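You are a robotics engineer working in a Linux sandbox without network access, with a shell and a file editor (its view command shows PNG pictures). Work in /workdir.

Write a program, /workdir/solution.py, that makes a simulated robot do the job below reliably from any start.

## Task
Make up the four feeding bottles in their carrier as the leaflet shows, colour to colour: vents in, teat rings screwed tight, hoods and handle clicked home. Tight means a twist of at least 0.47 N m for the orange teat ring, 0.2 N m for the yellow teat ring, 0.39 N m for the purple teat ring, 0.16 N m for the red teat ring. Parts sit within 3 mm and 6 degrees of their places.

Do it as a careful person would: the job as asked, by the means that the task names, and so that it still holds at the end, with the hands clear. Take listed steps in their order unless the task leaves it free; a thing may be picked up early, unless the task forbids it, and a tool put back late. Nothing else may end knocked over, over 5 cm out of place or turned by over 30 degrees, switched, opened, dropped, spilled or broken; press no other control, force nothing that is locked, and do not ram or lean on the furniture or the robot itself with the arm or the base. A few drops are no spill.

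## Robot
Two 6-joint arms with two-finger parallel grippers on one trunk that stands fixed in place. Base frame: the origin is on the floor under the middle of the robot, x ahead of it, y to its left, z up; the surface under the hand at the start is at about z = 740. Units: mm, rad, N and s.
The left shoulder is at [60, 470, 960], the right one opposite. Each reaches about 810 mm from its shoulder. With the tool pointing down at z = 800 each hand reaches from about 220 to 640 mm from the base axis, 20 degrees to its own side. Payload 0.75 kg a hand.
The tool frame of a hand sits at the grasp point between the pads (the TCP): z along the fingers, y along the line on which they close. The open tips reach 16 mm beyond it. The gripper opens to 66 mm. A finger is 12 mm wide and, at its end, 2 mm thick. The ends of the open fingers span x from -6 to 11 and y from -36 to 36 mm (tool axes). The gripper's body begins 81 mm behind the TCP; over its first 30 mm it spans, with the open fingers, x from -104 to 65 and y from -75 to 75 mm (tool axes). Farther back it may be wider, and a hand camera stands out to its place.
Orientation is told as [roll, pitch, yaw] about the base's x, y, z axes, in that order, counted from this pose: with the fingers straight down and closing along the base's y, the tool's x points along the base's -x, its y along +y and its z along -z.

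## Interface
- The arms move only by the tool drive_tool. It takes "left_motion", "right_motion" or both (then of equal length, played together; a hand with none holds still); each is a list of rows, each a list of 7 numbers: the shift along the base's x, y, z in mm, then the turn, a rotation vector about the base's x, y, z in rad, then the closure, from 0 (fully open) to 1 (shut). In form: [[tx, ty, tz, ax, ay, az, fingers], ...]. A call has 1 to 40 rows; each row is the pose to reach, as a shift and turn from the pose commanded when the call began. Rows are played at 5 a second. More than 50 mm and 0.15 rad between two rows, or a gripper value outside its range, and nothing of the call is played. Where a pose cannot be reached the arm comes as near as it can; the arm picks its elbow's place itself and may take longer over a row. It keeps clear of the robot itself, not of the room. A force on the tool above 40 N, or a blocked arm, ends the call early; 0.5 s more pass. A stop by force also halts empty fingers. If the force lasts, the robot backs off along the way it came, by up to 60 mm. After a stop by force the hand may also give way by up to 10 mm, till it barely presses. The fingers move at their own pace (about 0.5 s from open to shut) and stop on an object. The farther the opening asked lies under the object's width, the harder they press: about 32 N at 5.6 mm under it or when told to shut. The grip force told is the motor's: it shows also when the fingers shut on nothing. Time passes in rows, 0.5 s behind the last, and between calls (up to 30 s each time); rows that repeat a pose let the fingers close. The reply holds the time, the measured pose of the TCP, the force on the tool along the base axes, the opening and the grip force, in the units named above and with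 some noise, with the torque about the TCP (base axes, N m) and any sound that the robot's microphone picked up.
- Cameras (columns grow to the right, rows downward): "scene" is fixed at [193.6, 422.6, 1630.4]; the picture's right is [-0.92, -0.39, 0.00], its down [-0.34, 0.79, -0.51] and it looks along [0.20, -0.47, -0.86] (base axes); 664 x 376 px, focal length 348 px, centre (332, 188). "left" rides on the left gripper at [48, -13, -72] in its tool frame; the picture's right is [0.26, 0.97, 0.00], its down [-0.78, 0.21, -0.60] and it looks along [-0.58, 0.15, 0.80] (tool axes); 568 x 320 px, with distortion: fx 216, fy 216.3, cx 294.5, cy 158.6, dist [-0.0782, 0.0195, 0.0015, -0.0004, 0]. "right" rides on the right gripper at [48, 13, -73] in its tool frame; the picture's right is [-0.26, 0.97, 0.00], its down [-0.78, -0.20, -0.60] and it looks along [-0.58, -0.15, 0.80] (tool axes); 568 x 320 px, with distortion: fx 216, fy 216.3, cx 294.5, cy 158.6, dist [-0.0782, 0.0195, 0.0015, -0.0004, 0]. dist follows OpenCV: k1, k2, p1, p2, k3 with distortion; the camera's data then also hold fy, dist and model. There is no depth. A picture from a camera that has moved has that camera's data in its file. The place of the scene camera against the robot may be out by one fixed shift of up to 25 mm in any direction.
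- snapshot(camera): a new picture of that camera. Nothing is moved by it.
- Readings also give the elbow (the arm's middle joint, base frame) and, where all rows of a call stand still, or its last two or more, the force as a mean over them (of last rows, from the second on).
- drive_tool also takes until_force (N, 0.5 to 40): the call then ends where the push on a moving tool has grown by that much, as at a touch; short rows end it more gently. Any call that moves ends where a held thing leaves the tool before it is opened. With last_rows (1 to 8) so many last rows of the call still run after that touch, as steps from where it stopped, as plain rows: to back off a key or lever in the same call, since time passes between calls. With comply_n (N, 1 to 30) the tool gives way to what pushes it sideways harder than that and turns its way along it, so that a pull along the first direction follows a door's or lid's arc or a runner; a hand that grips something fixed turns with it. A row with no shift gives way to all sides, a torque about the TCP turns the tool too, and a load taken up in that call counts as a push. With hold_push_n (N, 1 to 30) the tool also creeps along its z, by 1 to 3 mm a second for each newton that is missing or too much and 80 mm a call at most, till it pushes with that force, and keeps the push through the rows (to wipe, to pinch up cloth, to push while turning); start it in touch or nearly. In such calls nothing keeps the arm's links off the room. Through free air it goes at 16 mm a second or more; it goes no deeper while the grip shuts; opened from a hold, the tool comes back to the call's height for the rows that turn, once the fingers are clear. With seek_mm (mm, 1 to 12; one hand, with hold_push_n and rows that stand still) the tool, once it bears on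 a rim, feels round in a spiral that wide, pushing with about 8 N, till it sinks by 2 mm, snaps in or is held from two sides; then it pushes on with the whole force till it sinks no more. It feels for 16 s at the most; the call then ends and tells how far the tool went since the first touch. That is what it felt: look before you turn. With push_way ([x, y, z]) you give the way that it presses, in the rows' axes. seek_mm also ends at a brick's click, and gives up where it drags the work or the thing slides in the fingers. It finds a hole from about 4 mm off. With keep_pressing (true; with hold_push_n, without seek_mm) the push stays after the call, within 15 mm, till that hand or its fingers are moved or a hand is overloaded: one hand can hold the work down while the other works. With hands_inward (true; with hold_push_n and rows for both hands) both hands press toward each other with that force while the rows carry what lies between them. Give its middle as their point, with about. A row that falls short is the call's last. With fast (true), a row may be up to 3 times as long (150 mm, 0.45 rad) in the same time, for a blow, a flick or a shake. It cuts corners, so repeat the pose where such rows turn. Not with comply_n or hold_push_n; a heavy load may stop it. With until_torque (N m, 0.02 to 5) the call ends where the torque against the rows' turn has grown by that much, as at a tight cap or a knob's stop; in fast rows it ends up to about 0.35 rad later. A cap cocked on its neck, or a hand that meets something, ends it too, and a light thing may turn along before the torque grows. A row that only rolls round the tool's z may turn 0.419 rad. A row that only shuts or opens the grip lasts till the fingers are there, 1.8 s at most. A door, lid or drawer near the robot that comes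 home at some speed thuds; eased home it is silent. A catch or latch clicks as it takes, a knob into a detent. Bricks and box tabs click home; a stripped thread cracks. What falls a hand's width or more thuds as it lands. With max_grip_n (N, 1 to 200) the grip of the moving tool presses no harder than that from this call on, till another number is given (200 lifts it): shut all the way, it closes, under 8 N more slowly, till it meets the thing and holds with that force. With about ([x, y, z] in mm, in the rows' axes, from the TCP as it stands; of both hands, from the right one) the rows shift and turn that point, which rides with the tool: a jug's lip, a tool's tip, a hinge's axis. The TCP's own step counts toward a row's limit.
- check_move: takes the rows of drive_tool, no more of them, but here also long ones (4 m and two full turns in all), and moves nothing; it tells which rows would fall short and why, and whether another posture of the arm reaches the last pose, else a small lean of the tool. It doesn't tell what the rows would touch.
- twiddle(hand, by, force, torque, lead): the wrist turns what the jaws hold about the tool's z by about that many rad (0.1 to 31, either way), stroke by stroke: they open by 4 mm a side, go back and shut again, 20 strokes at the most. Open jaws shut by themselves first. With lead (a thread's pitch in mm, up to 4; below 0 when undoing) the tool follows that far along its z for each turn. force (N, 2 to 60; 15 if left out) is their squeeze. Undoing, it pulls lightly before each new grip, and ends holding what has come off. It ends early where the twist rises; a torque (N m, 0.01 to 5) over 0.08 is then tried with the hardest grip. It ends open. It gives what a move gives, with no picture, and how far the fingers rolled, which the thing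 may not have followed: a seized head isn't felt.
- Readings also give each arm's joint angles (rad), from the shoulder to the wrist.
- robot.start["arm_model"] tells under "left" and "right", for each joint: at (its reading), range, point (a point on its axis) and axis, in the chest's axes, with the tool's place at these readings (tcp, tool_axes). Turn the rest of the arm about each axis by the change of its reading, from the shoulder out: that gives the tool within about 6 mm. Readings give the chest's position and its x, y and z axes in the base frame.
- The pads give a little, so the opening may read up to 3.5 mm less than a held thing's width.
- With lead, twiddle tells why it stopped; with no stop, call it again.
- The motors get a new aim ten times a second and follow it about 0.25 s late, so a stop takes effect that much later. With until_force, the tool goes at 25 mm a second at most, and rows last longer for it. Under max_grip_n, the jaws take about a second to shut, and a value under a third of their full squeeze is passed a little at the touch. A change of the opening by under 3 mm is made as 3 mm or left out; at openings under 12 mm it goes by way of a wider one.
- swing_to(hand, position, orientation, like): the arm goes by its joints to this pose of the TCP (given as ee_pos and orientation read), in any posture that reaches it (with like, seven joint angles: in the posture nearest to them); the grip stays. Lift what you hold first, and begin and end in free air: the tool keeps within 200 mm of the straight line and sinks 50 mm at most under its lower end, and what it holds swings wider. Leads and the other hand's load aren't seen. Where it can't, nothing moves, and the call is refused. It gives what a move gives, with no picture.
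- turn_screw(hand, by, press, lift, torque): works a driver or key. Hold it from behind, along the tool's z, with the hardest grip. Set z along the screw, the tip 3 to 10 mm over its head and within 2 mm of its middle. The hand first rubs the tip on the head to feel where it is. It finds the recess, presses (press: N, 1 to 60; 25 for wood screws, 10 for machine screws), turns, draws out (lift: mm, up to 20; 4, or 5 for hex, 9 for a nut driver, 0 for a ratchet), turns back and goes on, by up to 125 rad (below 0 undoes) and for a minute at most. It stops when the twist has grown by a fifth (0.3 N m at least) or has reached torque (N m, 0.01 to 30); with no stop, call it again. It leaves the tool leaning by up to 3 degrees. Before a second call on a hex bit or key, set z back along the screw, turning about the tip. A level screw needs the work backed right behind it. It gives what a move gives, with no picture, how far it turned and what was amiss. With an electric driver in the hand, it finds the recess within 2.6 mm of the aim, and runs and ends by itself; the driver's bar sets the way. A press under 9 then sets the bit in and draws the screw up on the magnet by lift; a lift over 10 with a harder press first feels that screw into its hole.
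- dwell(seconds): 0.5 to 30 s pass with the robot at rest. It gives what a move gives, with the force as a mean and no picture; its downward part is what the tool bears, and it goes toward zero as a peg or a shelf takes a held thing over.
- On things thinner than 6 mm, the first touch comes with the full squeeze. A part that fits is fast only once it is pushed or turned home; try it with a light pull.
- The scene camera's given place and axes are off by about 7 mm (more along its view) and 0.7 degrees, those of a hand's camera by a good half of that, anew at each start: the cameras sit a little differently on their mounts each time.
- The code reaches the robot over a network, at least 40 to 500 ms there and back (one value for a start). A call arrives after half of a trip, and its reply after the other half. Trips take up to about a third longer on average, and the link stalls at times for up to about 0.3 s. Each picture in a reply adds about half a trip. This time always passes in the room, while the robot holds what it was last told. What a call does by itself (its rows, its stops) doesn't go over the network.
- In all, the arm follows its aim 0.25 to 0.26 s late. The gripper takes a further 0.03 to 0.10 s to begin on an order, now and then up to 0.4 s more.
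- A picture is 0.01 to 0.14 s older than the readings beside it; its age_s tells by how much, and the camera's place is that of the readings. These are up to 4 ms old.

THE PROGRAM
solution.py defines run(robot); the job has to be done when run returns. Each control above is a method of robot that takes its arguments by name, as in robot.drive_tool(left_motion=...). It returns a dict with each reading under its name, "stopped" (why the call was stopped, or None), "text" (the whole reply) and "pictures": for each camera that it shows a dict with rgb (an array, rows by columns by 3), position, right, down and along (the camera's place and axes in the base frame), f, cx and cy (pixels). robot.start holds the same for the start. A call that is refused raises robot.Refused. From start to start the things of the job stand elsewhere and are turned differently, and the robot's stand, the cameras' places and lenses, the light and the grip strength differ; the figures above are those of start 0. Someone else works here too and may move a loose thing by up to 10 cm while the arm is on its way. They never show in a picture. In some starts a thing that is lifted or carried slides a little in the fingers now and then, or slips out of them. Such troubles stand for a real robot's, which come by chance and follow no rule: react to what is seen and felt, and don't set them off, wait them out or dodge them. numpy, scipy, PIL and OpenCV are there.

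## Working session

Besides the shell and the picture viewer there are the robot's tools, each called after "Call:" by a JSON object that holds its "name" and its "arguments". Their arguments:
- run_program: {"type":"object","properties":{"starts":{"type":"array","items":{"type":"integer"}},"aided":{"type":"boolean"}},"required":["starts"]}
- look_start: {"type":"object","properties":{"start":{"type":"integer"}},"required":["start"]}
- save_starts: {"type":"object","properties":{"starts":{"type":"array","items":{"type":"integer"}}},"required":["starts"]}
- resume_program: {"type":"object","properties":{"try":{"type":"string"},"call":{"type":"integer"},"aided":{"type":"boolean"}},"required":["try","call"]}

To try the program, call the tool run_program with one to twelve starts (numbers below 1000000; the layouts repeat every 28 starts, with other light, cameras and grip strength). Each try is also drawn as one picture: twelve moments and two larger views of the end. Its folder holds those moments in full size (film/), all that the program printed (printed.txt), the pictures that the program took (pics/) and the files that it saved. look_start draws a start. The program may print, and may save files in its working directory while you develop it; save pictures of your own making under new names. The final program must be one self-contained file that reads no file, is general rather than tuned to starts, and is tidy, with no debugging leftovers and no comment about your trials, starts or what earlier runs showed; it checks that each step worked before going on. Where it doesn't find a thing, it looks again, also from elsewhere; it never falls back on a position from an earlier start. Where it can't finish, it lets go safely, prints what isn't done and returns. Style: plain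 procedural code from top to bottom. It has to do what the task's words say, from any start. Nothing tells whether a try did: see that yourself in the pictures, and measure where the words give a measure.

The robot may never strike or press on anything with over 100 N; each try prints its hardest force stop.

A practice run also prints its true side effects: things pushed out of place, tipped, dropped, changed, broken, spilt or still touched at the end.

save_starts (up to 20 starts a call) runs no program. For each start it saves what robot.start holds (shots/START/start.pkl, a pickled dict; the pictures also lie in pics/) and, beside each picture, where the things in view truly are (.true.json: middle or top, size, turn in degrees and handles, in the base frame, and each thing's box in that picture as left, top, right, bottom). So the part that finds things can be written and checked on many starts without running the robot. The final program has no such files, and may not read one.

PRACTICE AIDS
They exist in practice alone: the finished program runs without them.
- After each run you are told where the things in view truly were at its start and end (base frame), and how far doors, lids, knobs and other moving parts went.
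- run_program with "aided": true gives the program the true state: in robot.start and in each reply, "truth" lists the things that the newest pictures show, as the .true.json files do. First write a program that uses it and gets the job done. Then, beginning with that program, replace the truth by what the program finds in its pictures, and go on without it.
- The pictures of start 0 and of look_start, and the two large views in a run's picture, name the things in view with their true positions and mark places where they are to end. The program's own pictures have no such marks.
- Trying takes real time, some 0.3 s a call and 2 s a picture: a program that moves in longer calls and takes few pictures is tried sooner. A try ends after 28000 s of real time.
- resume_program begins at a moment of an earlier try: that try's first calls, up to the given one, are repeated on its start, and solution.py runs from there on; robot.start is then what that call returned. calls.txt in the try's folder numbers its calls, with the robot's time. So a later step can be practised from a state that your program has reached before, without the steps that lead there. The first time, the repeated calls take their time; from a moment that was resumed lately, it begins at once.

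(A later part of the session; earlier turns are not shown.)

```bash
cd /workdir/dev; ls; wc -l p*.py; cat p1_base.py p2_things.py
```

```text
cal_006_start25.pkl
cal_006_start26.pkl
cal_006_start3.pkl
cal_b006_start25.pkl
cal_b006_start26.pkl
cal_b006_start3.pkl
dbg.py
dry.py
dryall.sh
dv.py
ed.py
eng.py
fit0.py
kin.py
lg.sh
lk.py
lk2.py
mk.sh
mon.sh
mont.py
p1_base.py
p2_things.py
p3_vision.py
p4_find.py
p5_plan.py
p6_motion.py
p7_survey.py
p8_carry.py
p9_ring.py
p9_z.py
t1.py
t10.py
t10_0.pkl
t10_1.pkl
t11.py
t12.py
t13.py
t14.py
t15.py
t16.py
t17.py
t18.py
t19.py
t2.py
t20.py
t21.py
t22.py
t23.py
t24.py
t25.py
t26.py
t27.py
t28.py
t29.py
t3.pkl
t3.py
t30.py
t31.py
t32.py
t33.py
t34.py
t35.py
t36.py
t37.py
t38.py
t39.py
t4.py
t40.py
t41.py
t42.py
t43.py
t44.py
t45.py
t46.py
t5.py
t6.py
t7.py
t8.py
t9.pkl
t9.py
tail.py
vox.npy
x1.py
x10.py
x11.py
x12.py
x13.py
x14.py
x2.py
x20.py
x3.py
x4.py
x5.py
x6.py
x7.py
x8.py
x9.py
xlib.py
  209 p1_base.py
  165 p2_things.py
  396 p3_vision.py
  152 p4_find.py
  235 p5_plan.py
  195 p6_motion.py
   79 p7_survey.py
  314 p8_carry.py
  199 p9_ring.py
  112 p9_z.py
 2056 total
"""Make up four feeding bottles in their carrier: bottles, vents, teat rings, hoods, handle.

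The hand cameras fit the known shapes of the parts; one filter holds the poses of all parts together with the
errors of both arms. Lengths are in mm; in six-vectors (shift, turn) the turn is in hundredths of a radian.
"""
import os
os.environ["OPENBLAS_NUM_THREADS"] = "1"
from itertools import product
import cv2
import numpy as np
from scipy.ndimage import map_coordinates
from scipy.sparse.csgraph import dijkstra
from scipy.spatial.transform import Rotation

HANDS = ('left', 'right')
OTHER = {'left': 'right', 'right': 'left'}
JOINTS = [0, 1, 3, 4, 5, 6]
CRAD = 0.01
TABLE, TRAY = 740.0, 744.0
OPEN = 66.0
UP = np.array([0.0, 0.0, 1.0])
DOWN_TOOL = np.diag([-1.0, 1.0, -1.0])

S = {}


# ---------------------------------------------------------------- poses

def rot(v):
    return cv2.Rodrigues(np.array(v, float))[0]


def rotvec(R):
    return Rotation.from_matrix(R).as_rotvec()


def plane_turn(a, i, j):
    R = np.zeros(np.shape(a) + (3, 3))
    R[..., i, i] = R[..., j, j] = np.cos(a)
    R[..., j, i] = np.sin(a)
    R[..., i, j] = -R[..., j, i]
    R[..., 3 - i - j, 3 - i - j] = 1
    return R


def rot_y(a):
    return plane_turn(a, 2, 0)


def rot_z(a):
    return plane_turn(a, 0, 1)


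def frame(p=(0, 0, 0), R=np.eye(3)):
    T = np.zeros(np.broadcast_shapes(np.shape(p)[:-1], R.shape[:-2]) + (4, 4))
    T[..., :3, :3], T[..., :3, 3], T[..., 3, 3] = R, p, 1
    return T


def inverse(T):
    return frame(-T[:3, 3] @ T[:3, :3], T[:3, :3].T)


def apply(T, X):
    return np.asarray(X, float) @ T[:3, :3].T + T[:3, 3]


def nudged(T, d):
    return frame(T[:3, 3] + d[:3], rot(d[3:] * CRAD) @ T[:3, :3])


def shifted(T, d):
    return frame(T[..., :3, 3] + d, T[..., :3, :3])


def twist(A, B):
    """The shift and turn that lead from pose A to pose B."""
    return np.r_[B[:3, 3] - A[:3, 3], rotvec(B[:3, :3] @ A[:3, :3].T) / CRAD]


def lever(r):
    """Carries a twist over to a point that lies r away."""
    M = np.eye(6)
    M[:3, 3:] = CRAD * np.array([[0, r[2], -r[1]], [-r[2], 0, r[0]], [r[1], -r[0], 0]])
    return M


def norm(v):
    return float(np.linalg.norm(v))


def unit(v):
    return np.asarray(v, float) / (norm(v) + 1e-12)


def heading(a):
    return np.array([np.cos(a), np.sin(a), 0.0])


def wrap(a):
    return (a + np.pi) % (2 * np.pi) - np.pi


def angle(a, b):
    return float(np.arccos(np.clip(unit(a) @ unit(b), -1, 1)))


def swing(a, b):
    """The smallest rotation that turns direction a into b."""
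    axis = np.cross(a, b)
    return rot(unit(axis if norm(axis) > 1e-9 else np.cross(a, [0.6, 0.8, 0])) * angle(a, b))


def ramp(x, a, b):
    return np.clip((x - a) / (b - a), 0, 1)


# ---------------------------------------------------------------- arms

# Errors of an arm: joint zeros, its foot, the camera's mount, and what is left over near the present posture.
ARM_SIGMA = np.array([2, 2, 3, 6, 4, 6, 5, 5, 5, 1, 1, 0.5, 3.5, 3, 4.5, 0.4, 0.4, 0.4, 0.6, 0.6, 0.6, 0.25, 0.25, 0.25])
ARM_STATE = {'left': slice(0, 24), 'right': slice(24, 48)}


def read_pose(reply, hand):
    return frame(reply[hand + '_ee_pos'], Rotation.from_euler('xyz', reply[hand + '_orientation']).as_matrix() @ DOWN_TOOL)


def picture_pose(picture):
    u, _, vt = np.linalg.svd(np.array([picture['right'], picture['down'], picture['along']], float).T)
    return frame(picture['position'], u @ vt)


def make_arm(start, hand):
    model = start['arm_model'][hand]
    point, at = np.array(model['point']), model['at']
    upper = point[3] - point[1]
    return dict(shoulder=point[1] + start['chest position'], sign=np.sign(model['axis'][0][2]),
                upper=norm(upper), fore=norm(point[5] - point[3]), tool=norm(model['tcp'] - point[5]),
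                bend=angle(upper, UP) * np.sign(np.cross(UP, upper) @ model['axis'][1]) - at[1],
                limits=np.array(model['range'])[JOINTS], error=np.zeros(24), looked=None, closure=0.0, lag=np.zeros(6), mounted=0)


def links(hand, q):
    """The elbow, the wrist and the tool's axes at joint angles q."""
    arm = S[hand]
    q = np.moveaxis(q, -1, 0)
    turn = rot_z(arm['sign'] * q[0])
    forearm = turn @ rot_y(q[1] + q[2])
    elbow = arm['shoulder'] + arm['upper'] * (turn @ rot_y(q[1] + arm['bend']))[..., 2]
    R = forearm @ rot_z(arm['sign'] * q[3]) @ rot_y(q[4]) @ rot_z(arm['sign'] * q[5])
    return elbow, elbow + arm['fore'] * forearm[..., 2], R


def forward(hand, q):
    """The tool's pose that the robot reads at joint angles q."""
    _, wrist, R = links(hand, q)
    return frame(wrist + S[hand]['tool'] * R[..., 2], R)


def backward(hand, T, side):
    """The joint angles for a pose as it is read, the wrist bent to the side that this sign tells; stretched if too far."""
    arm = S[hand]
    x, y, z = np.moveaxis(T[..., :3, 3] - arm['tool'] * T[..., :3, 2] - arm['shoulder'], -1, 0)
    u, f = arm['upper'], arm['fore']
    azimuth = np.arctan2(y, x)
    elbow = np.arccos(np.clip((x * x + y * y + z * z - u * u - f * f) / (2 * u * f), -1, 1))
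    a = np.arctan2(np.hypot(x, y), z) - np.arctan2(f * np.sin(elbow), u + f * np.cos(elbow))
    M = rot_y(-a - elbow) @ rot_z(-azimuth) @ T[..., :3, :3]
    side = np.copysign(1, side)
    return np.stack([arm['sign'] * azimuth, a - arm['bend'], elbow + arm['bend'],
                     arm['sign'] * np.arctan2(side * M[..., 1, 2], side * M[..., 0, 2]),
                     side * np.arccos(np.clip(M[..., 2, 2], -1, 1)),
                     arm['sign'] * np.arctan2(side * M[..., 2, 1], -side * M[..., 2, 0])], -1)


def foot_error(hand, error):
    shoulder = frame(S[hand]['shoulder'])
    return nudged(shoulder, error[6:12]) @ inverse(shoulder)


def true_tool(hand, q, error=None):
    error = S[hand]['error'] if error is None else error
    return foot_error(hand, error) @ forward(hand, q + error[:6] * CRAD) @ nudged(np.eye(4), error[18:])


def true_camera(hand, q, error=None):
    error = S[hand]['error'] if error is None else error
    return true_tool(hand, q, error) @ nudged(S[hand]['mount'], error[12:18])


def joints_for(hand, T, side):
    """The joint readings at which the tool truly has pose T."""
    error = S[hand]['error']
    plain = inverse(foot_error(hand, error)) @ T @ inverse(nudged(np.eye(4), error[18:]))
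    return backward(hand, plain, side) - error[:6] * CRAD


def tool(hand):
    return true_tool(hand, S[hand]['q'])


def take_readings(reply):
    S['reply'] = reply
    for hand in HANDS:
        S[hand]['q'] = backward(hand, read_pose(reply, hand), reply[hand + '_joint angles'][JOINTS[4]])
        S[hand]['opening'] = reply[hand + '_opening']
    return reply


# ---------------------------------------------------------------- the things

COLOURS = ('red', 'orange', 'yellow', 'purple')
SHADES = COLOURS + ('blue', 'white', 'green', 'clear')
SOCKETS = {'yellow': (45, 45), 'orange': (-45, 45), 'purple': (-45, -45), 'red': (45, -45)}
ROW = (-99, -33, 33, 99)
ROWS = {'bottle': 50.5, 'ring': -62.0, 'hood': 22.0}
PEGS = {'left': [(-55, y) for y in ROW], 'right': [(82, 0)]}


def piece(profile, shades, sharp=None, place=None):
    """A body of revolution: (radius, height) corners, a shade for each side, and the corners that give clean edges."""
    profile = np.array(profile, float)
    shades = [shades] * (len(profile) - 1) if isinstance(shades, str) else shades
    return dict(profile=profile, shades=np.array([SHADES.index(s) for s in shades]),
                sharp=range(len(profile)) if sharp is None else sharp, place=np.eye(4) if place is None else place)


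def shape(kind, colour):
    if kind == 'socket':
        return [piece([(29.5, 5), (29.7, 30), (31.4, 36), (27.3, 36), (25.8, 30), (25.6, 5)], colour, [2, 3])]
    if kind == 'carrier':
        sockets = [dict(shape('socket', c)[0], place=frame((*xy, 0))) for c, xy in SOCKETS.items()]
        return sockets + [piece([(10, 4), (10, 36), (5.5, 36), (5.5, 10)], 'white', [])]
    if kind == 'bottle':
        return [piece([(0, 0), (25, 0), (25, 60.6), (24.8, 82), (18, 97), (18, 112), (0, 112)],
                      ['clear', 'clear', colour, 'clear', 'clear', 'clear'], [2, 3])]
    if kind == 'vent':
        return [piece([(0, 0), (4.7, 0), (4.8, 59), (13.4, 63.6), (13.4, 70.8), (17.6, 70.8), (17.7, 74.6), (0, 74.6)], 'blue')]
    if kind == 'ring':
        return [piece([(0, 0), (24.2, 0), (23.9, 12.3), (20.8, 12.5), (20.5, 18.7), (18, 20.6), (15, 21.5)], colour, [1, 2, 4, 5]),
                piece([(16, 20), (15, 32), (7, 41), (7, 54), (0, 57)], 'clear', [])]
    if kind == 'hood':
        return [piece([(0, 0), (22.8, 0), (22.7, 18), (21.8, 28), (20, 37), (17.5, 43.2), (13, 46.7), (7, 47.8), (0, 48)], colour)]
    if kind == 'tray':
        return [piece([(8.5, 0), (8.5, 36), (0, 36)], 'green', [], frame((*xy, 0))) for xy in PEGS[colour]]
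    return [piece([(0, -36), (6, -36), (8, -33), (8, 33), (6, 36), (0, 36)], 'blue', place=frame((0, 0, 187), rot_y(np.pi / 2))),
            piece([(0, 0), (5, 0), (5, 36), (10, 36), (10, 41), (7, 46), (7, 181)], 'white', [5, 6])]


def cylinder(r, a, b):
    """A row of: middle, axis, radius, half length, rounding."""
    a, b = (np.array(p if np.ndim(p) else (0, 0, p), float) for p in (a, b))
    return np.r_[(a + b) / 2, unit(b - a), r, norm(b - a) / 2, 0]


def bulk(kind, colour):
    """The room that a thing takes up."""
    if kind == 'carrier':
        parts = [(31.5, (*xy, 0), (*xy, 36)) for xy in SOCKETS.values()] + [(10, 0, 36), (105, 0, 5)]
    elif kind == 'tray':
        corners = [(108, 138, 6), (-108, 138, 6), (-108, -138, 6), (108, -138, 6)]
        parts = [(9, (*xy, 0), (*xy, 36)) for xy in PEGS[colour]] + [(4, corners[k - 1], corners[k]) for k in range(4)]
    else:
        parts = {'bottle': [(25, 0, 85), (22.5, 85, 92), (19.5, 92, 112)], 'vent': [(5, 0, 60), (14, 60, 71), (18, 71, 74.5)],
                 'ring': [(23.8, 0, 14), (21, 14, 22), (16, 22, 36), (8, 36, 57)], 'hood': [(23, 0, 30), (21, 30, 42), (16, 42, 48)],
                 'handle': [(7.5, 0, 181), (10, 36, 42), (8.5, (-36, 0, 187), (36, 0, 187))]}[kind]
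    return np.array([cylinder(*part) for part in parts])


def standing(xy, yaw=0.0):
    """How unsure the pose of a thing that stands on something is."""
    return np.array([xy, xy, 0.3, 0.3, 0.3, yaw])


def add_thing(kind, colour, pose, sigma):
    n = len(S['P'])
    free = [k for k in range(48, n + 1, 6) if all(t['state'].start != k for t in S['things'])][0]
    S['P'] = np.pad(S['P'], (0, 6 * (free == n)))
    thing = dict(kind=kind, colour=colour, state=slice(free, free + 6), pieces=shape(kind, colour), bulk=bulk(kind, colour),
                 name=colour + ' ' + kind if colour else kind, support=0.0, shown=False, lost=False, home=False, misses=0)
    S['things'].append(thing)
    put(thing, None, pose, sigma)
    return thing


def drop_thing(thing):
    S['things'] = [t for t in S['things'] if t is not thing]


def things(kind, colour=None):
    return [t for t in S['things'] if t['kind'] == kind and colour in (None, t['colour'])]


def the(kind, colour=None):
    return next(iter(things(kind, colour)), None)


def among(thing, some):
    return any(thing is t for t in some)


def riders(on):
    return [t for t in S['things'] if t['on'] is on or (on in HANDS and t['on'] == on)]


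def family(thing):
    return [thing] + [t for rider in riders(thing) for t in family(rider)]


def held_by(hand):
    return next(iter(riders(hand)), None)


def base_pose(on):
    return np.eye(4) if on is None else tool(on) if on in HANDS else where(on)


def where(thing):
    return base_pose(thing['on']) @ thing['pose']


def floor_under(X):
    """The height of the table or the tray under points."""
    on_tray = [(np.abs(apply(inverse(where(tray)), X)[..., :2]) < (112, 142)).all(-1) for tray in things('tray')]
    return np.where(np.any(on_tray, 0), TRAY, TABLE) if on_tray else TRAY


def put(thing, on, pose, sigma):
    """From now on the thing is at this pose and rides on a hand, on another thing or on nothing."""
    thing['on'], thing['pose'] = on, inverse(base_pose(on)) @ pose
    S['P'][thing['state'], :] = 0
    S['P'][:, thing['state']] = 0
    loosen(thing, sigma)


def loosen(thing, sigma):
    """Adds doubt about a thing's pose; sigma is told along the axes of what it rides on."""
    S['P'][thing['state'], thing['state']] += np.diag(np.square(sigma))


def arm_jacobian(pose_of, hand, q):
    error = S[hand]['error']
    T = pose_of(hand, q, error)
    J = np.zeros((6, len(S['P'])))
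    for k, step in enumerate(np.eye(24) * 1e-3):
        D = pose_of(hand, q, error + step)
        W = D[:3, :3] @ T[:3, :3].T
        J[:, ARM_STATE[hand].start + k] = np.r_[D[:3, 3] - T[:3, 3], np.array([W[2, 1], W[0, 2], W[1, 0]]) / CRAD] / 1e-3
    return J


def thing_jacobian(thing):
    on = thing['on']
    base = base_pose(on)
    if on is None:
        J = np.zeros((6, len(S['P'])))
    else:
        J = arm_jacobian(true_tool, on, S[on]['q']) if on in HANDS else thing_jacobian(on)
        J = lever(base[:3, :3] @ thing['pose'][:3, 3]) @ J
    J[:, thing['state']] = np.kron(np.eye(2), base[:3, :3])
    return J


def save_state():
    return {h: S[h]['error'].copy() for h in HANDS}, [t['pose'] for t in S['things']]


def set_state(saved, change):
    for hand in HANDS:
        S[hand]['error'] = saved[0][hand] + change[ARM_STATE[hand]]
    for thing, pose in zip(S['things'], saved[1]):
        thing['pose'] = nudged(pose, change[thing['state']])
```

```bash
cd /workdir/dev; cat p3_vision.py
```

```text
# ---------------------------------------------------------------- pictures

STRIDE = 2
WOOD = np.array([0.6, 0.482, 0.348])
# Outline of the open finger nearer to the camera and of the farther one: (x, distance from the pad, z) in tool axes.
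FINGER_LINES = ([(14.04, 14.27, -12), (8.41, 1.98, 16.33), (8.41, 0.31, 16.33), (-1.56, 0.31, 16.33), (-18.35, 4.9, -30)],
                [(13.94, 13.41, -12), (8.35, 0.86, 16.17), (8.35, -0.77, 16.17), (-1.46, -0.77, 16.17), (-18.53, 4.14, -30)])
FINGER_HULL = np.array([(8.6, 2, 16.4), (8.6, 0, 16.4), (-1.8, 0, 16.4), (-1.8, 2, 16.4), (14, 14, -12), (14, 0, -12),
                        (20, 21, -28), (23, 5, -45), (24, 27, -45), (-24, 5, -45), (-24, 27, -45), (22, 30, -62), (-24, 30, -62)])


def project(view, Y):
    """Pixels of points that are given in the camera's axes."""
    k1, k2, p1, p2 = view['dist'][:4]
    z = np.maximum(Y[..., 2], 1.0)
    x, y = Y[..., 0] / z, Y[..., 1] / z
    r2 = np.minimum(x * x + y * y, 4.0)
    g = 1 + k1 * r2 + k2 * r2 * r2
    return np.stack([view['f'] * (x * g + 2 * p1 * x * y + p2 * (r2 + 2 * x * x)) + view['cx'],
                     view['fy'] * (y * g + p1 * (r2 + 2 * y * y) + 2 * p2 * x * y) + view['cy']], -1)


def rays(view, uv):
    k1, k2, p1, p2 = view['dist'][:4]
    x = xd = (uv[..., 0] - view['cx']) / view['f']
    y = yd = (uv[..., 1] - view['cy']) / view['fy']
    for _ in range(7):
        r2 = x * x + y * y
        g = 1 + k1 * r2 + k2 * r2 * r2
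        x, y = (xd - 2 * p1 * x * y - p2 * (r2 + 2 * x * x)) / g, (yd - p1 * (r2 + 2 * y * y) - 2 * p2 * x * y) / g
    d = np.stack([x, y, np.ones_like(x)], -1)
    return d / np.linalg.norm(d, axis=-1, keepdims=True)


def camera(view):
    return true_camera(view['hand'], view['q'])


def pixels(view, X):
    return project(view, apply(inverse(camera(view)), X))


def on_level(view, uv, z):
    C = camera(view)
    d = C[:3, :3] @ rays(view, np.asarray(uv, float))
    return C[:3, 3] + d * (z - C[2, 3]) / min(d[2], -0.05)


def balanced(hand, rgb):
    """The picture with colour cast and brightness set by the wooden top."""
    image = rgb.astype(np.float32) / 255
    h, s, v = cv2.split(cv2.cvtColor(cv2.GaussianBlur(image, (0, 0), 1.0), cv2.COLOR_RGB2HSV))
    wood = image[(h > 24) & (h < 42) & (s > 0.25) & (s < 0.56) & (v > 0.2)]
    if len(wood) > 8000 or 'gain' not in S[hand]:
        tone = np.median(wood / wood[:, :1], 0) * np.median(wood[:, 0]) if len(wood) else WOOD
        S[hand]['gain'] = (WOOD / tone).astype(np.float32)
    return image * S[hand]['gain']


def shade_maps(image):
    """For each shade, how well each pixel shows it; and the black pixels, which belong to the robot."""
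    h, s, v = cv2.split(cv2.cvtColor(cv2.GaussianBlur(image, (0, 0), 0.6), cv2.COLOR_RGB2HSV))
    h = (h + 40) % 360 - 40
    maps = [ramp(h, -25, -15) * ramp(h, 17, 11) * ramp(s, 0.25, 0.4),
            ramp(h, 11, 17) * ramp(h, 40, 34) * ramp(s + 0.018 * (32 - np.minimum(h, 32)), 0.5, 0.6),
            ramp(h, 39, 45) * ramp(h, 80, 68) * ramp(s, 0.32, 0.48),
            ramp(h, 222, 238) * ramp(h, 315, 295) * ramp(s, 0.17, 0.3),
            ramp(h, 186, 194) * ramp(h, 222, 214) * ramp(s, 0.4, 0.55),
            ramp(s, 0.2, 0.12) * ramp(v, 0.3, 0.4),
            ramp(h, 110, 130) * ramp(h, 195, 182) * ramp(s, 0.12, 0.2)]
    return np.array(maps, np.float32) * ramp(v, 0.1, 0.16), (v < 0.12) | ((v < 0.25) & (s < 0.22))


def finger_mask(view):
    mask = np.zeros(view['image'].shape[:2], np.uint8)
    to_camera = inverse(nudged(S[view['hand']]['mount'], S[view['hand']]['error'][12:18]))
    for side in (-1, 1):
        Y = apply(to_camera, (FINGER_HULL + (0, view['opening'] / 2, 0)) * (1, side, 1))
        hull = cv2.convexHull((Y[:, :2] / np.maximum(Y[:, 2:], 4)).astype(np.float32))[:, 0]
        rim = np.concatenate([np.linspace(a, b, 24) for a, b in zip(hull, np.roll(hull, -1, 0))])
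        cv2.fillPoly(mask, [np.int32(np.round(project(view, np.c_[rim, np.ones(len(rim))] * 100)))], 1)
    return cv2.dilate(mask, np.ones((3, 3), np.uint8)) > 0


def shrink(image):
    return cv2.blur(image.astype(np.float32), (3, 3))[::STRIDE, ::STRIDE]


def make_view(hand, picture):
    arm = S[hand]
    view = {key: picture[key] for key in ('f', 'fy', 'cx', 'cy', 'dist')}
    arm['q'] = backward(hand, picture_pose(picture) @ inverse(arm['mount']), arm['q'][4])
    view.update(hand=hand, q=arm['q'], opening=arm['opening'], image=balanced(hand, picture['rgb']))
    view['maps'], black = shade_maps(view['image'])
    view['hidden'] = (black | finger_mask(view)).astype(np.float32)
    view['small'] = np.array([shrink(m) for m in view['maps']])
    view['open'] = (shrink(view['hidden']) < 0.3).astype(np.float32)
    if 'rays' not in arm:
        rows, columns = np.mgrid[:black.shape[0]:STRIDE, :black.shape[1]:STRIDE]
        arm['rays'] = rays(view, np.dstack([columns, rows]).astype(float))
    return view


# ---------------------------------------------------------------- what a picture should show

def bodies_of(some):
    return [(thing, part, where(thing) @ part['place']) for thing in some for part in thing['pieces']]


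def cast(bodies, origin, directions):
    """For each ray: the distance to the first body that it meets, the shade there, and that body's number."""
    depth = np.full(len(directions), 1e9)
    shade, owner = np.full((2, len(directions)), -1)
    for number, (_, part, T) in enumerate(bodies):
        profile = part['profile']
        low, high = profile[:, 1].min(), profile[:, 1].max()
        w = apply(T, (0, 0, (low + high) / 2)) - origin
        along = directions @ w
        near = np.nonzero((w @ w - along * np.abs(along)) < profile[:, 0].max() ** 2 + (high - low) ** 2 / 4 + 1)[0]
        if not len(near):
            continue
        o, d = (origin - T[:3, 3]) @ T[:3, :3], directions[near] @ T[:3, :3]
        r0, z0 = profile[:-1, :1], profile[:-1, 1:]
        dr, dz = np.diff(profile, axis=0).T[:, :, None]
        dz = np.where(np.abs(dz) < 0.02, 0.02, dz)
        slope = dr / dz
        radius = r0 + slope * (o[2] - z0)
        a = d[:, 0] ** 2 + d[:, 1] ** 2 - (slope * d[:, 2]) ** 2 + 1e-12
        b = o[0] * d[:, 0] + o[1] * d[:, 1] - radius * slope * d[:, 2]
        square = b * b - a * (o[0] ** 2 + o[1] ** 2 - radius ** 2)
        t = (np.array([-1, 1])[:, None, None] * np.sqrt(np.maximum(square, 0)) - b) / a
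        share = (o[2] + t * d[:, 2] - z0) / dz
        t = np.where((square > 0) & (share >= 0) & (share <= 1) & (t > 0), t, 1e9).min(0)
        first = t.min(0) < depth[near]
        depth[near[first]] = t.min(0)[first]
        shade[near[first]] = part['shades'][t.argmin(0)[first]]
        owner[near[first]] = number
    return depth, shade, owner


def outline_points(part, eye, focal):
    """Points and tangents along the corners and the flanks of a piece, as seen from eye in the piece's axes."""
    profile = part['profile']
    scale = focal / norm(eye - (0, 0, profile[:, 1].mean())) / 3.0
    distance, azimuth = np.hypot(eye[0], eye[1]) + 1e-9, np.arctan2(eye[1], eye[0])
    points, tangents = [np.zeros((0, 3))], [np.zeros((0, 3))]
    for r, z in profile[list(part['sharp'])]:
        if r > 1:
            n = int(np.clip(2 * np.pi * r * scale, 12, 90))
            a = azimuth + (np.arange(n) + 0.5) * 2 * np.pi / n
            points.append(np.c_[r * np.cos(a), r * np.sin(a), np.full(n, z)])
            tangents.append(np.c_[-np.sin(a), np.cos(a), np.zeros(n)])
    for k in range(len(profile) - 1):
        (r, z), (dr, dz) = profile[k], profile[k + 1] - profile[k]
        if k in part['sharp'] and k + 1 in part['sharp'] and abs(dz) > 0.1:
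            cosine = (r + dr / dz * (eye[2] - z)) / distance
            if abs(cosine) < 1:
                n = int(max(1, np.hypot(dr, dz) * scale * distance / norm(eye)))
                for side in (-1, 1):
                    out = heading(azimuth + side * np.arccos(cosine))
                    points.append(out * r + UP * z + (np.arange(n)[:, None] + 0.5) / n * (out * dr + UP * dz))
                    tangents.append(np.tile(unit(out * dr + UP * dz), (n, 1)))
    return np.concatenate(points), np.concatenate(tangents)


def sample(image, uv, outside=0.0):
    return map_coordinates(image, [uv[..., 1], uv[..., 0]], order=1, cval=outside)


def expected_edges(view, wanted):
    """For each wanted thing: the points of its outline that should be seen, with outward normals and inner shades."""
    C = camera(view)
    to_camera = inverse(C)
    bodies = bodies_of(S['things'])
    found = []
    for number, (thing, part, T) in enumerate(bodies):
        if not among(thing, wanted):
            continue
        points, tangents = outline_points(part, apply(inverse(T), C[:3, 3]), view['f'])
        Y = apply(to_camera @ T, points)
        uv = project(view, Y)
        along = project(view, apply(to_camera @ T, points + 0.01 * tangents)) - uv
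        normal = along[:, ::-1] * (1, -1) / (np.linalg.norm(along, axis=1, keepdims=True) + 1e-12)
        keep = (Y[:, 2] > 0.4 * np.linalg.norm(Y, axis=1)) & (sample(view['hidden'], uv, 1.0) < 0.5)
        found.append(np.c_[apply(part['place'], points), uv, normal, np.linalg.norm(Y, axis=1), np.full(len(Y), number)][keep])
    found = np.concatenate(found + [np.zeros((0, 9))])
    points, uv, normal, distance, number = found[:, :3], found[:, 3:5], found[:, 5:7], found[:, 7], found[:, 8].astype(int)
    probes = np.concatenate([uv + step * normal for step in (0.15, -0.15, 1.8, -1.8)])
    depth, shade, owner = (a.reshape(4, -1) for a in cast(bodies, C[:3, 3], rays(view, probes) @ C[:3, :3].T))
    own = (owner[:2] == number) & (shade[:2] < SHADES.index('green')) & (np.abs(depth[:2] - distance) < 6)
    keep = (own[0] != own[1]) & (shade[0] != shade[1]) & (shade[0] == shade[2]) & (shade[1] == shade[3])
    keep &= depth[:2].min(0) > distance - 6
    normal = np.where(own[0][:, None], -normal, normal)
    inner = np.where(own[0], shade[0], shade[1])
    edges = []
    for thing in wanted:
        mine = keep & np.isin(number, [k for k, body in enumerate(bodies) if body[0] is thing])
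        if mine.sum() >= 4:
            edges.append((thing, points[mine], normal[mine], inner[mine]))
    return edges


def find_edges(view, uv, normal, inner, reach):
    """Searches along the normals for the pixel where the inner shade ends; also tells which were found and open to view."""
    steps = np.arange(-reach - 3, reach + 3.01, 0.5)
    line = uv[:, None] + steps[None, :, None] * normal[:, None]
    colour = np.stack([sample(view['image'][..., k], line) for k in range(3)], -1)
    shade = map_coordinates(view['maps'], [np.repeat(inner[:, None], len(steps), 1), line[..., 1], line[..., 0]], order=1)
    hidden = sample(view['hidden'], line, 1.0)
    k, row = np.arange(6, len(steps) - 6), np.arange(len(uv))
    step = colour[:, k - 1] - colour[:, k + 1]
    score = np.linalg.norm(step - 0.6 * step.mean(-1, keepdims=True), axis=-1) * np.exp(-0.5 * (steps[k] / reach) ** 2)
    score *= np.maximum(shade[:, k - 3] + shade[:, k - 4] - shade[:, k + 3] - shade[:, k + 5], 0) / 2
    best = k[score.argmax(1)]
    inside, outside = colour[row, best - 3], colour[row, best + 3]
    axis = inside - outside - 0.6 * (inside - outside).mean(-1, keepdims=True)
    share = np.stack([((colour[row, best + j] - outside) * axis).sum(-1) for j in range(-3, 4)], 1)
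    share = np.clip(share / (((inside - outside) * axis).sum(-1, keepdims=True) + 1e-9), 0, 1)
    offset = steps[best] - 1.75 + 0.5 * share.sum(1)
    free = np.max([hidden[row, best + j] for j in (-4, 0, 4, 6)], 0) < 0.3
    return uv + offset[:, None] * normal, free & (score.max(1) > 0.008), free


def match_mask(view, mask, shade, reach, ignore=None):
    """Slides a predicted patch over the picture. Gives the best overlap, its shift in pixels and the share in view."""
    pad = int(reach / STRIDE) + 1
    rim = 3
    hull = np.zeros((np.ptp(rows) + 2 * rim + 1, np.ptp(columns) + 2 * rim + 1), np.uint8)
    inside = np.zeros(hull.shape, np.float32)
    inside[rows - rows.min() + rim, columns - columns.min() + rim] = 1
    cv2.fillConvexPoly(hull, cv2.convexHull(np.argwhere(inside)[:, ::-1].astype(np.int32)), 1)
    around = cv2.dilate(hull, cv2.getStructuringElement(cv2.MORPH_ELLIPSE, (2 * rim + 1,) * 2)) - inside
    if ignore is not None:
        around *= 1 - np.pad(ignore, rim)[rows.min():rows.max() + 2 * rim + 1, columns.min():columns.max() + 2 * rim + 1]
    window = np.s_[rows.min():rows.max() + 2 * (rim + pad) + 1, columns.min():columns.max() + 2 * (rim + pad) + 1]
    visible = np.pad(view['open'], rim + pad)[window]
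    shown = np.pad(view['small'][shade], rim + pad)[window] * visible
    hit, spill, area = (cv2.matchTemplate(a, b.astype(np.float32), cv2.TM_CCORR)
                        for a, b in ((shown, inside), (shown, around), (visible, inside)))
    score = hit / (area + spill + 0.05 * len(rows) + 2)
    away = np.hypot(*np.mgrid[-pad:pad + 1, -pad:pad + 1]) / pad
    row, column = np.unravel_index((score - 0.05 * away ** 2).argmax(), score.shape)
    return score[row, column], np.array([column - pad, row - pad]) * float(STRIDE), area[row, column] / len(rows)


# ---------------------------------------------------------------- the filter

def normal_rows(view, C, X, normal, origin):
    """How far points move along their normals in the picture for a twist of their thing about origin."""
    Y = apply(inverse(C), X)
    uv = project(view, Y)
    slope = np.stack([((project(view, Y + step) - uv) * normal).sum(1) / 0.01 for step in np.eye(3) * 0.01], 1) @ C[:3, :3].T
    return uv, np.c_[slope, np.cross(X - origin, slope) * CRAD]


def relative_jacobian(thing, C, camera_jacobian):
    return thing_jacobian(thing) - lever(where(thing)[:3, 3] - C[:3, 3]) @ camera_jacobian


def correct(view, sights, saved, change, spread, floor):
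    """One robust step of the filter. A sight is (thing, points in its axes, normals, pixels where they were found)."""
    P = S['P']
    floor = np.diag(np.square([floor] * 3 + [2 * floor] * 3))
    camera_jacobian = arm_jacobian(true_camera, view['hand'], view['q'])
    links = [relative_jacobian(sight[0], camera(view), camera_jacobian) for sight in sights]
    for width in (3 * spread, 1.5 * spread, spread):
        C = camera(view)
        H, g = np.zeros(P.shape), np.zeros(len(P))
        for (thing, points, normal, found), link in zip(sights, links):
            T = where(thing)
            uv, J = normal_rows(view, C, apply(T, points), normal, T[:3, 3])
            residual = ((uv - found) * normal).sum(1)
            weight = 1 / (spread ** 2 + residual ** 2 * (spread / width) ** 2)
            information = J.T @ (J * weight[:, None])
            cap = np.linalg.inv(np.eye(6) + information @ floor)
            H += link.T @ cap @ information @ link
            g += link.T @ cap @ J.T @ (weight * residual)
        posterior = np.linalg.solve(np.eye(len(P)) + P @ H, P)
        change = posterior @ (H @ change - g)
        set_state(saved, change)
    return change, (posterior + posterior.T) / 2


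def render(view, bodies):
    """On the small grid: the points that the rays meet, the shades there and the numbers of the bodies."""
    C, grid = camera(view), S[view['hand']]['rays']
    directions = grid.reshape(-1, 3) @ C[:3, :3].T
    depth, shades, owner = cast(bodies, C[:3, 3], directions)
    return (C[:3, 3] + directions * depth[:, None]).reshape(grid.shape), shades.reshape(grid.shape[:2]), owner.reshape(grid.shape[:2])


def coarse_sights(view, wanted):
    """Finds each piece's patch of colour near where it is expected; marks the things that should be in plain view."""
    C = camera(view)
    bodies = bodies_of(S['things'])
    points, shades, owner = render(view, bodies)
    camera_jacobian = arm_jacobian(true_camera, view['hand'], view['q'])
    sights = []
    for number, (thing, part, T) in enumerate(bodies):
        shade = part['shades'].min()
        mask = (owner == number) & (shades == shade)
        area = (mask * view['open']).sum()
        if not among(thing, wanted) or shade > SHADES.index('blue') or area < 12:
            continue
        X = points[mask].mean(0)
        uv, J = normal_rows(view, C, np.array([X, X]), np.eye(2), where(thing)[:3, 3])
        J = J @ relative_jacobian(thing, C, camera_jacobian)
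        reach = np.clip(3 * np.sqrt(np.linalg.eigvalsh(J @ S['P'] @ J.T).max()), 6, 90)
        others = cv2.dilate(((shades == shade) & (owner != number)).astype(np.uint8), np.ones((3, 3), np.uint8))
        score, shift, share = match_mask(view, mask, shade, reach, others)
        if score > 0.35 and share > 0.3:
            sights.append((thing, apply(inverse(where(thing)), [X, X]), np.eye(2), uv + shift))
        central = angle(X - C[:3, 3], C[:3, 2]) < 0.85 and sample(1 - view['hidden'], uv[:1])[0] > 0.5
        central &= thing['on'] is not None or unit(X - C[:3, 3])[2] < -0.3
        thing['shown'] |= central and area > max(30, 0.5 * mask.sum())
    return sights


def forget_posture(view):
    """What was learnt about the arm's error near its last posture fades as the arm moves."""
    arm = S[view['hand']]
    kept = 0.0 if arm['looked'] is None else 0.95 * np.exp(-norm(view['q'] - arm['looked']) / 0.6)
    local = slice(ARM_STATE[view['hand']].start + 18, ARM_STATE[view['hand']].stop)
    arm['error'][18:] *= kept
    S['P'][local, :] *= kept
    S['P'][:, local] *= kept
    S['P'][local, local] += np.diag(ARM_SIGMA[18:] ** 2) * (1 - kept ** 2)
    arm['looked'] = view['q']


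def absorb(view, wanted):
    """Fits things to a picture. A thing's support is then the share of its open outline that was found."""
    for thing in wanted:
        thing['support'], thing['shown'] = 0.0, False
    saved, change, posterior = save_state(), np.zeros(len(S['P'])), S['P']
    coarse = coarse_sights(view, wanted)
    if not coarse:
        return
    change, _ = correct(view, coarse, saved, change, 3.0, 1.0)
    wanted = [t for t in wanted if any(sight[0] is t for sight in coarse)]
    for reach in (7, 4, 3, 2):
        if reach in (7, 3):
            edges = expected_edges(view, wanted)
        sights = []
        for thing, points, normal, inner in edges:
            uv = pixels(view, apply(where(thing), points))
            found, good, free = find_edges(view, uv, normal, inner, reach)
            close = good & (np.linalg.norm(found - uv, axis=1) < 1.0)
            thing['support'] = close.sum() / (free.sum() + 3)
            if good.sum() >= 4 and (reach > 3 or thing['support'] > 0.3):
                sights.append((thing, points[good], normal[good], found[good]))
        change, posterior = correct(view, sights, saved, change, 0.3 * reach, 0.25)
    S['P'] = posterior


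def calibrate_mount(view):
    """Finds where the camera truly sits on the hand from the outline of the open fingers."""
    arm = S[view['hand']]
    points, tangents = [], []
    for side in (-1, 1):
        line = np.array(FINGER_LINES[0 if side * arm['mount'][1, 3] > 0 else 1]) + (0, view['opening'] / 2, 0)
        line = line * (1, side, 1)
        for k, shares in ((0, np.linspace(0, 0.9, 14)), (2, np.linspace(0.25, 0.75, 4)), (3, np.linspace(0.08, 1, 16))):
            points.append(line[k] + shares[:, None] * (line[k + 1] - line[k]))
            tangents.append(np.tile(-side * unit(line[k + 1] - line[k]), (len(shares), 1)))
    points, tangents = np.concatenate(points), np.concatenate(tangents)
    bright = cv2.GaussianBlur(view['image'].max(-1), (0, 0), 0.6)
    state = slice(ARM_STATE[view['hand']].start + 12, ARM_STATE[view['hand']].start + 18)
    P, before, change = S['P'], save_state(), np.zeros(len(S['P']))
    for reach in (22, 16, 10, 6, 4, 2, 2):
        C = nudged(arm['mount'], arm['error'][12:18])
        uv = project(view, apply(inverse(C), points))
        along = project(view, apply(inverse(C), points + 0.01 * tangents)) - uv
        normal = along[:, ::-1] * (1, -1) / np.linalg.norm(along, axis=1, keepdims=True)
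        steps = np.arange(-reach - 3, reach + 3.01, 0.5)
        line = sample(bright, uv[:, None] + steps[None, :, None] * normal[:, None])
        k, row = np.arange(6, len(steps) - 6), np.arange(len(uv))
        score = (line[:, k + 1] - line[:, k - 1]) / (0.06 + line[:, k - 4]) * np.exp(-0.5 * (steps[k] / reach) ** 2)
        best = k[score.argmax(1)]
        dark, light = line[row, best - 4], line[row, best + 5]
        share = np.stack([(light - line[row, best + j]) / (light - dark + 1e-6) for j in range(-4, 6)], 1)
        offset = steps[best] - 2.25 + 0.5 * np.clip(share, 0, 1).sum(1)
        weight = (light - dark > 0.1) / (0.1 * reach ** 2 + offset ** 2)
        J = np.zeros((len(uv), len(P)))
        J[:, state] = -normal_rows(view, C, points, normal, C[:3, 3])[1]
        H = J.T @ (J * weight[:, None])
        posterior = np.linalg.solve(np.eye(len(P)) + P @ H, P)
        change = posterior @ (H @ change + J.T @ (weight * offset))
        set_state(before, change)
    if np.mean((light - dark > 0.1) & (np.abs(offset) < 0.7)) < 0.6:
        set_state(before, 0 * change)
        return False
    S['P'] = (posterior + posterior.T) / 2
    return True
```

```bash
cd /workdir/dev; cat p4_find.py
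```

```text
# ---------------------------------------------------------------- finding things

# How a thing can come to rest: the tilt of its axis and the height of its foot over the floor.
RESTS = {'socket': [(0, 0)], 'bottle': [(0, 0), (1.571, 24.8)], 'vent': [(0, 0), (1.39, 5)], 'ring': [(0, 0), (1.85, 23)],
         'hood': [(0, 0), (3.142, 48), (1.65, 22.5)], 'handle': [(0, 0), (1.571, 8)]}
IN_HAND = np.array([2.0, 0.4, 2.0, 0.6, 2.5, 0.6])


def upright(thing):
    return where(thing)[2, 2] > 0.95


def doubt(thing, xy):
    """How unsure the pose of a loose thing is when its place is known to xy."""
    if thing['kind'] == 'handle' or not upright(thing):
        tilt = 1.5 if upright(thing) else 6.0
        return np.array([xy, xy, tilt / 2, tilt, tilt, min(xy, 15) + 3])
    return standing(xy, xy * 0.6 if thing['kind'] == 'carrier' else 0.0)


def refit(view, thing, pose, sigma):
    """Tries a new pose for a thing, which is kept if the picture bears it out."""
    saved, P, on, supports = save_state(), S['P'].copy(), thing['on'], [(t['support'], t['shown']) for t in S['things']]
    put(thing, on if on in HANDS else None, pose, np.zeros(6))
    loosen(thing, sigma if np.ndim(sigma) else doubt(thing, sigma))
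    absorb(view, family(thing))
    if max(t['support'] for t in family(thing)) > 0.55:
        thing['lost'] = False
        return True
    S['P'], thing['on'] = P, on
    set_state(saved, np.zeros(len(P)))
    for t, (support, shown) in zip(S['things'], supports):
        t['support'], t['shown'] = support, shown
    return False


def best_rest(view, blob, kind, colour, shade, anyhow):
    """The pose at which a kind of thing best explains a patch of colour, and how well."""
    pieces = shape(kind, colour)
    tinted = pieces[0]['profile'][np.nonzero(pieces[0]['shades'] == shade)[0][:, None] + (0, 1)].reshape(-1, 2)
    middle = apply(pieces[0]['place'], (0, 0, np.average(tinted[:, 1], weights=tinted[:, 0] + 1)))
    centre = np.argwhere(blob).mean(0)[::-1] * STRIDE
    reach = 4 + 0.25 * STRIDE * np.ptp(np.argwhere(blob), axis=0).max()
    best = (0.0, None)
    for tilt, height in RESTS[kind][:None if anyhow or kind == 'vent' else 1]:
        for yaw in np.arange(0, 6.28, 0.262) if 0 < tilt < 3 else np.arange(0, 3.14, 0.262) if kind == 'handle' else [0.0]:
            R = rot_z(yaw) @ rot_y(tilt)
            level, uv = floor_under(on_level(view, centre, TRAY + 20)) + height + R[2] @ middle, centre
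            for _ in range(3):
                pose = frame(on_level(view, uv, level) - R @ middle, R)
                mask = render(view, [(None, part, pose @ part['place']) for part in pieces])[1] == shade
                if not 0.3 < (mask * view['open']).sum() / blob.sum() < 3:
                    break
                score, shift, share = match_mask(view, mask, shade, reach)
                uv = uv + shift
                if share > 0.6 and score > best[0]:
                    best = (score, frame(on_level(view, uv, level) - R @ middle, R))
                if norm(shift) < 5 or score < 0.4:
                    break
    return best


def on_a_tray(view, point):
    if 'trays' not in view:
        view['trays'] = np.zeros(view['open'].shape, np.uint8)
        green = cv2.morphologyEx(np.uint8(view['small'][SHADES.index('green')] > 0.5), cv2.MORPH_CLOSE, np.ones((5, 5), np.uint8))
        for contour in cv2.findContours(green, cv2.RETR_EXTERNAL, cv2.CHAIN_APPROX_SIMPLE)[0]:
            if cv2.contourArea(contour) > 400:
                cv2.fillConvexPoly(view['trays'], cv2.convexHull(contour), 1)
    return sample(view['trays'].astype(np.float32), pixels(view, point[None]) / STRIDE)[0] > 0.3


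def wanted_kinds(colour):
    """The kinds of thing of a colour whose place isn't known."""
    counts = {'vent': 4, 'handle': 1} if colour is None else {'bottle': 1, 'ring': 1, 'hood': 1}
    kinds = [kind for kind, n in counts.items() if sum(not t['lost'] for t in things(kind, colour)) < n]
    return kinds + ['socket'] * (colour is not None and all(t['lost'] for t in things('carrier')))


def carrier_pose(sockets):
    """The pose of the carrier that fits at least three of the sockets found."""
    best = (2, None)
    for colour, a in sockets:
        for other, b in sockets:
            if other != colour:
                d, e = b - a, np.subtract(SOCKETS[other], SOCKETS[colour])
                R = rot_z(np.arctan2(d[1], d[0]) - np.arctan2(e[1], e[0]))
                pose = frame(np.r_[((a + b) / 2)[:2] - R[:2, :2] @ (SOCKETS[colour] + e / 2), TABLE], R)
                best = max(best, (len({c for c, p in sockets if norm(apply(pose, (*SOCKETS[c], 0)) - p) < 14}), pose), key=lambda o: o[0])
    return best[1]


def enter(view, kind, colour, pose):
    """Takes up a thing that was found, as a new one or as the lost one."""
    lost = [t for t in things(kind, colour) if t['lost']]
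    if lost:
        return refit(view, min(lost, key=lambda t: norm(where(t)[:3, 3] - pose[:3, 3])), pose, 12.0)
    thing = add_thing(kind, colour, pose, np.zeros(6))
    if not refit(view, thing, pose, 12.0 if 'desk' in S else 40.0):
        drop_thing(thing)


def discover(view):
    """Looks for missing things among the patches of colour that nothing explains."""
    if not any(wanted_kinds(colour) for colour in COLOURS + (None,)):
        return
    bodies = bodies_of([t for t in S['things'] if not t['lost']])
    shades = render(view, bodies)[1]
    sockets = []
    for shade, colour in enumerate(COLOURS + (None,)):
        explained = cv2.dilate(np.uint8(shades == shade), np.ones((5, 5), np.uint8))
        count, labels = cv2.connectedComponents(np.uint8(view['small'][shade] * view['open'] > 0.5) * (1 - explained))
        found = []
        for blob in (labels == k for k in range(1, count) if wanted_kinds(colour)):
            spot = on_level(view, np.argwhere(blob).mean(0)[::-1] * STRIDE, TRAY + 30)
            if blob.sum() >= 14 and 150 < spot[0] < 900 and abs(spot[1]) < 750:
                fits = [(*best_rest(view, blob, kind, colour, shade, 'desk' in S), kind) for kind in wanted_kinds(colour)]
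                found.append(max(fits, key=lambda fit: fit[0]))
        for score, pose, kind in sorted((fit for fit in found if fit[0] > 0.5), key=lambda fit: -fit[0]):
            if kind == 'socket':
                sockets.append((colour, pose[:3, 3]))
            elif kind in wanted_kinds(colour):
                foot = apply(pose, (0, 0, 50 * (kind == 'vent')))
                if apply(inverse(S['desk']), foot)[0] < 230 if 'desk' in S else on_a_tray(view, foot):
                    enter(view, kind, colour, pose)
    pose = carrier_pose(sockets)
    if pose is not None:
        enter(view, 'carrier', None, pose)


def look(hand):
    """Takes a picture with a hand's camera and brings all that it shows up to date."""
    view = make_view(hand, S['robot'].snapshot(camera=hand)['pictures'][hand])
    forget_posture(view)
    if S[hand]['mounted'] < 2 and view['opening'] > 63:
        S[hand]['mounted'] += calibrate_mount(view)
    for thing in S['things']:
        if thing['on'] is None or thing['on'] in HANDS:
            loosen(thing, 0.03 * doubt(thing, 5) if thing['on'] is None else 0.15 * IN_HAND)
    absorb(view, S['things'])
    for thing in S['things'][:]:
        support = max(t['support'] for t in family(thing))
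        if support > 0.5:
            thing['lost'] = False
        elif thing['shown'] and support < 0.3 and thing['on'] is None:
            thing['lost'] = not (refit(view, thing, where(thing), 5.0) or refit(view, thing, where(thing), 35.0))
        elif thing['shown'] and support < 0.3 and thing['on'] in HANDS:
            any(refit(view, thing, where(thing), scale * IN_HAND) for scale in (2, 6))
    discover(view)
    return view
```

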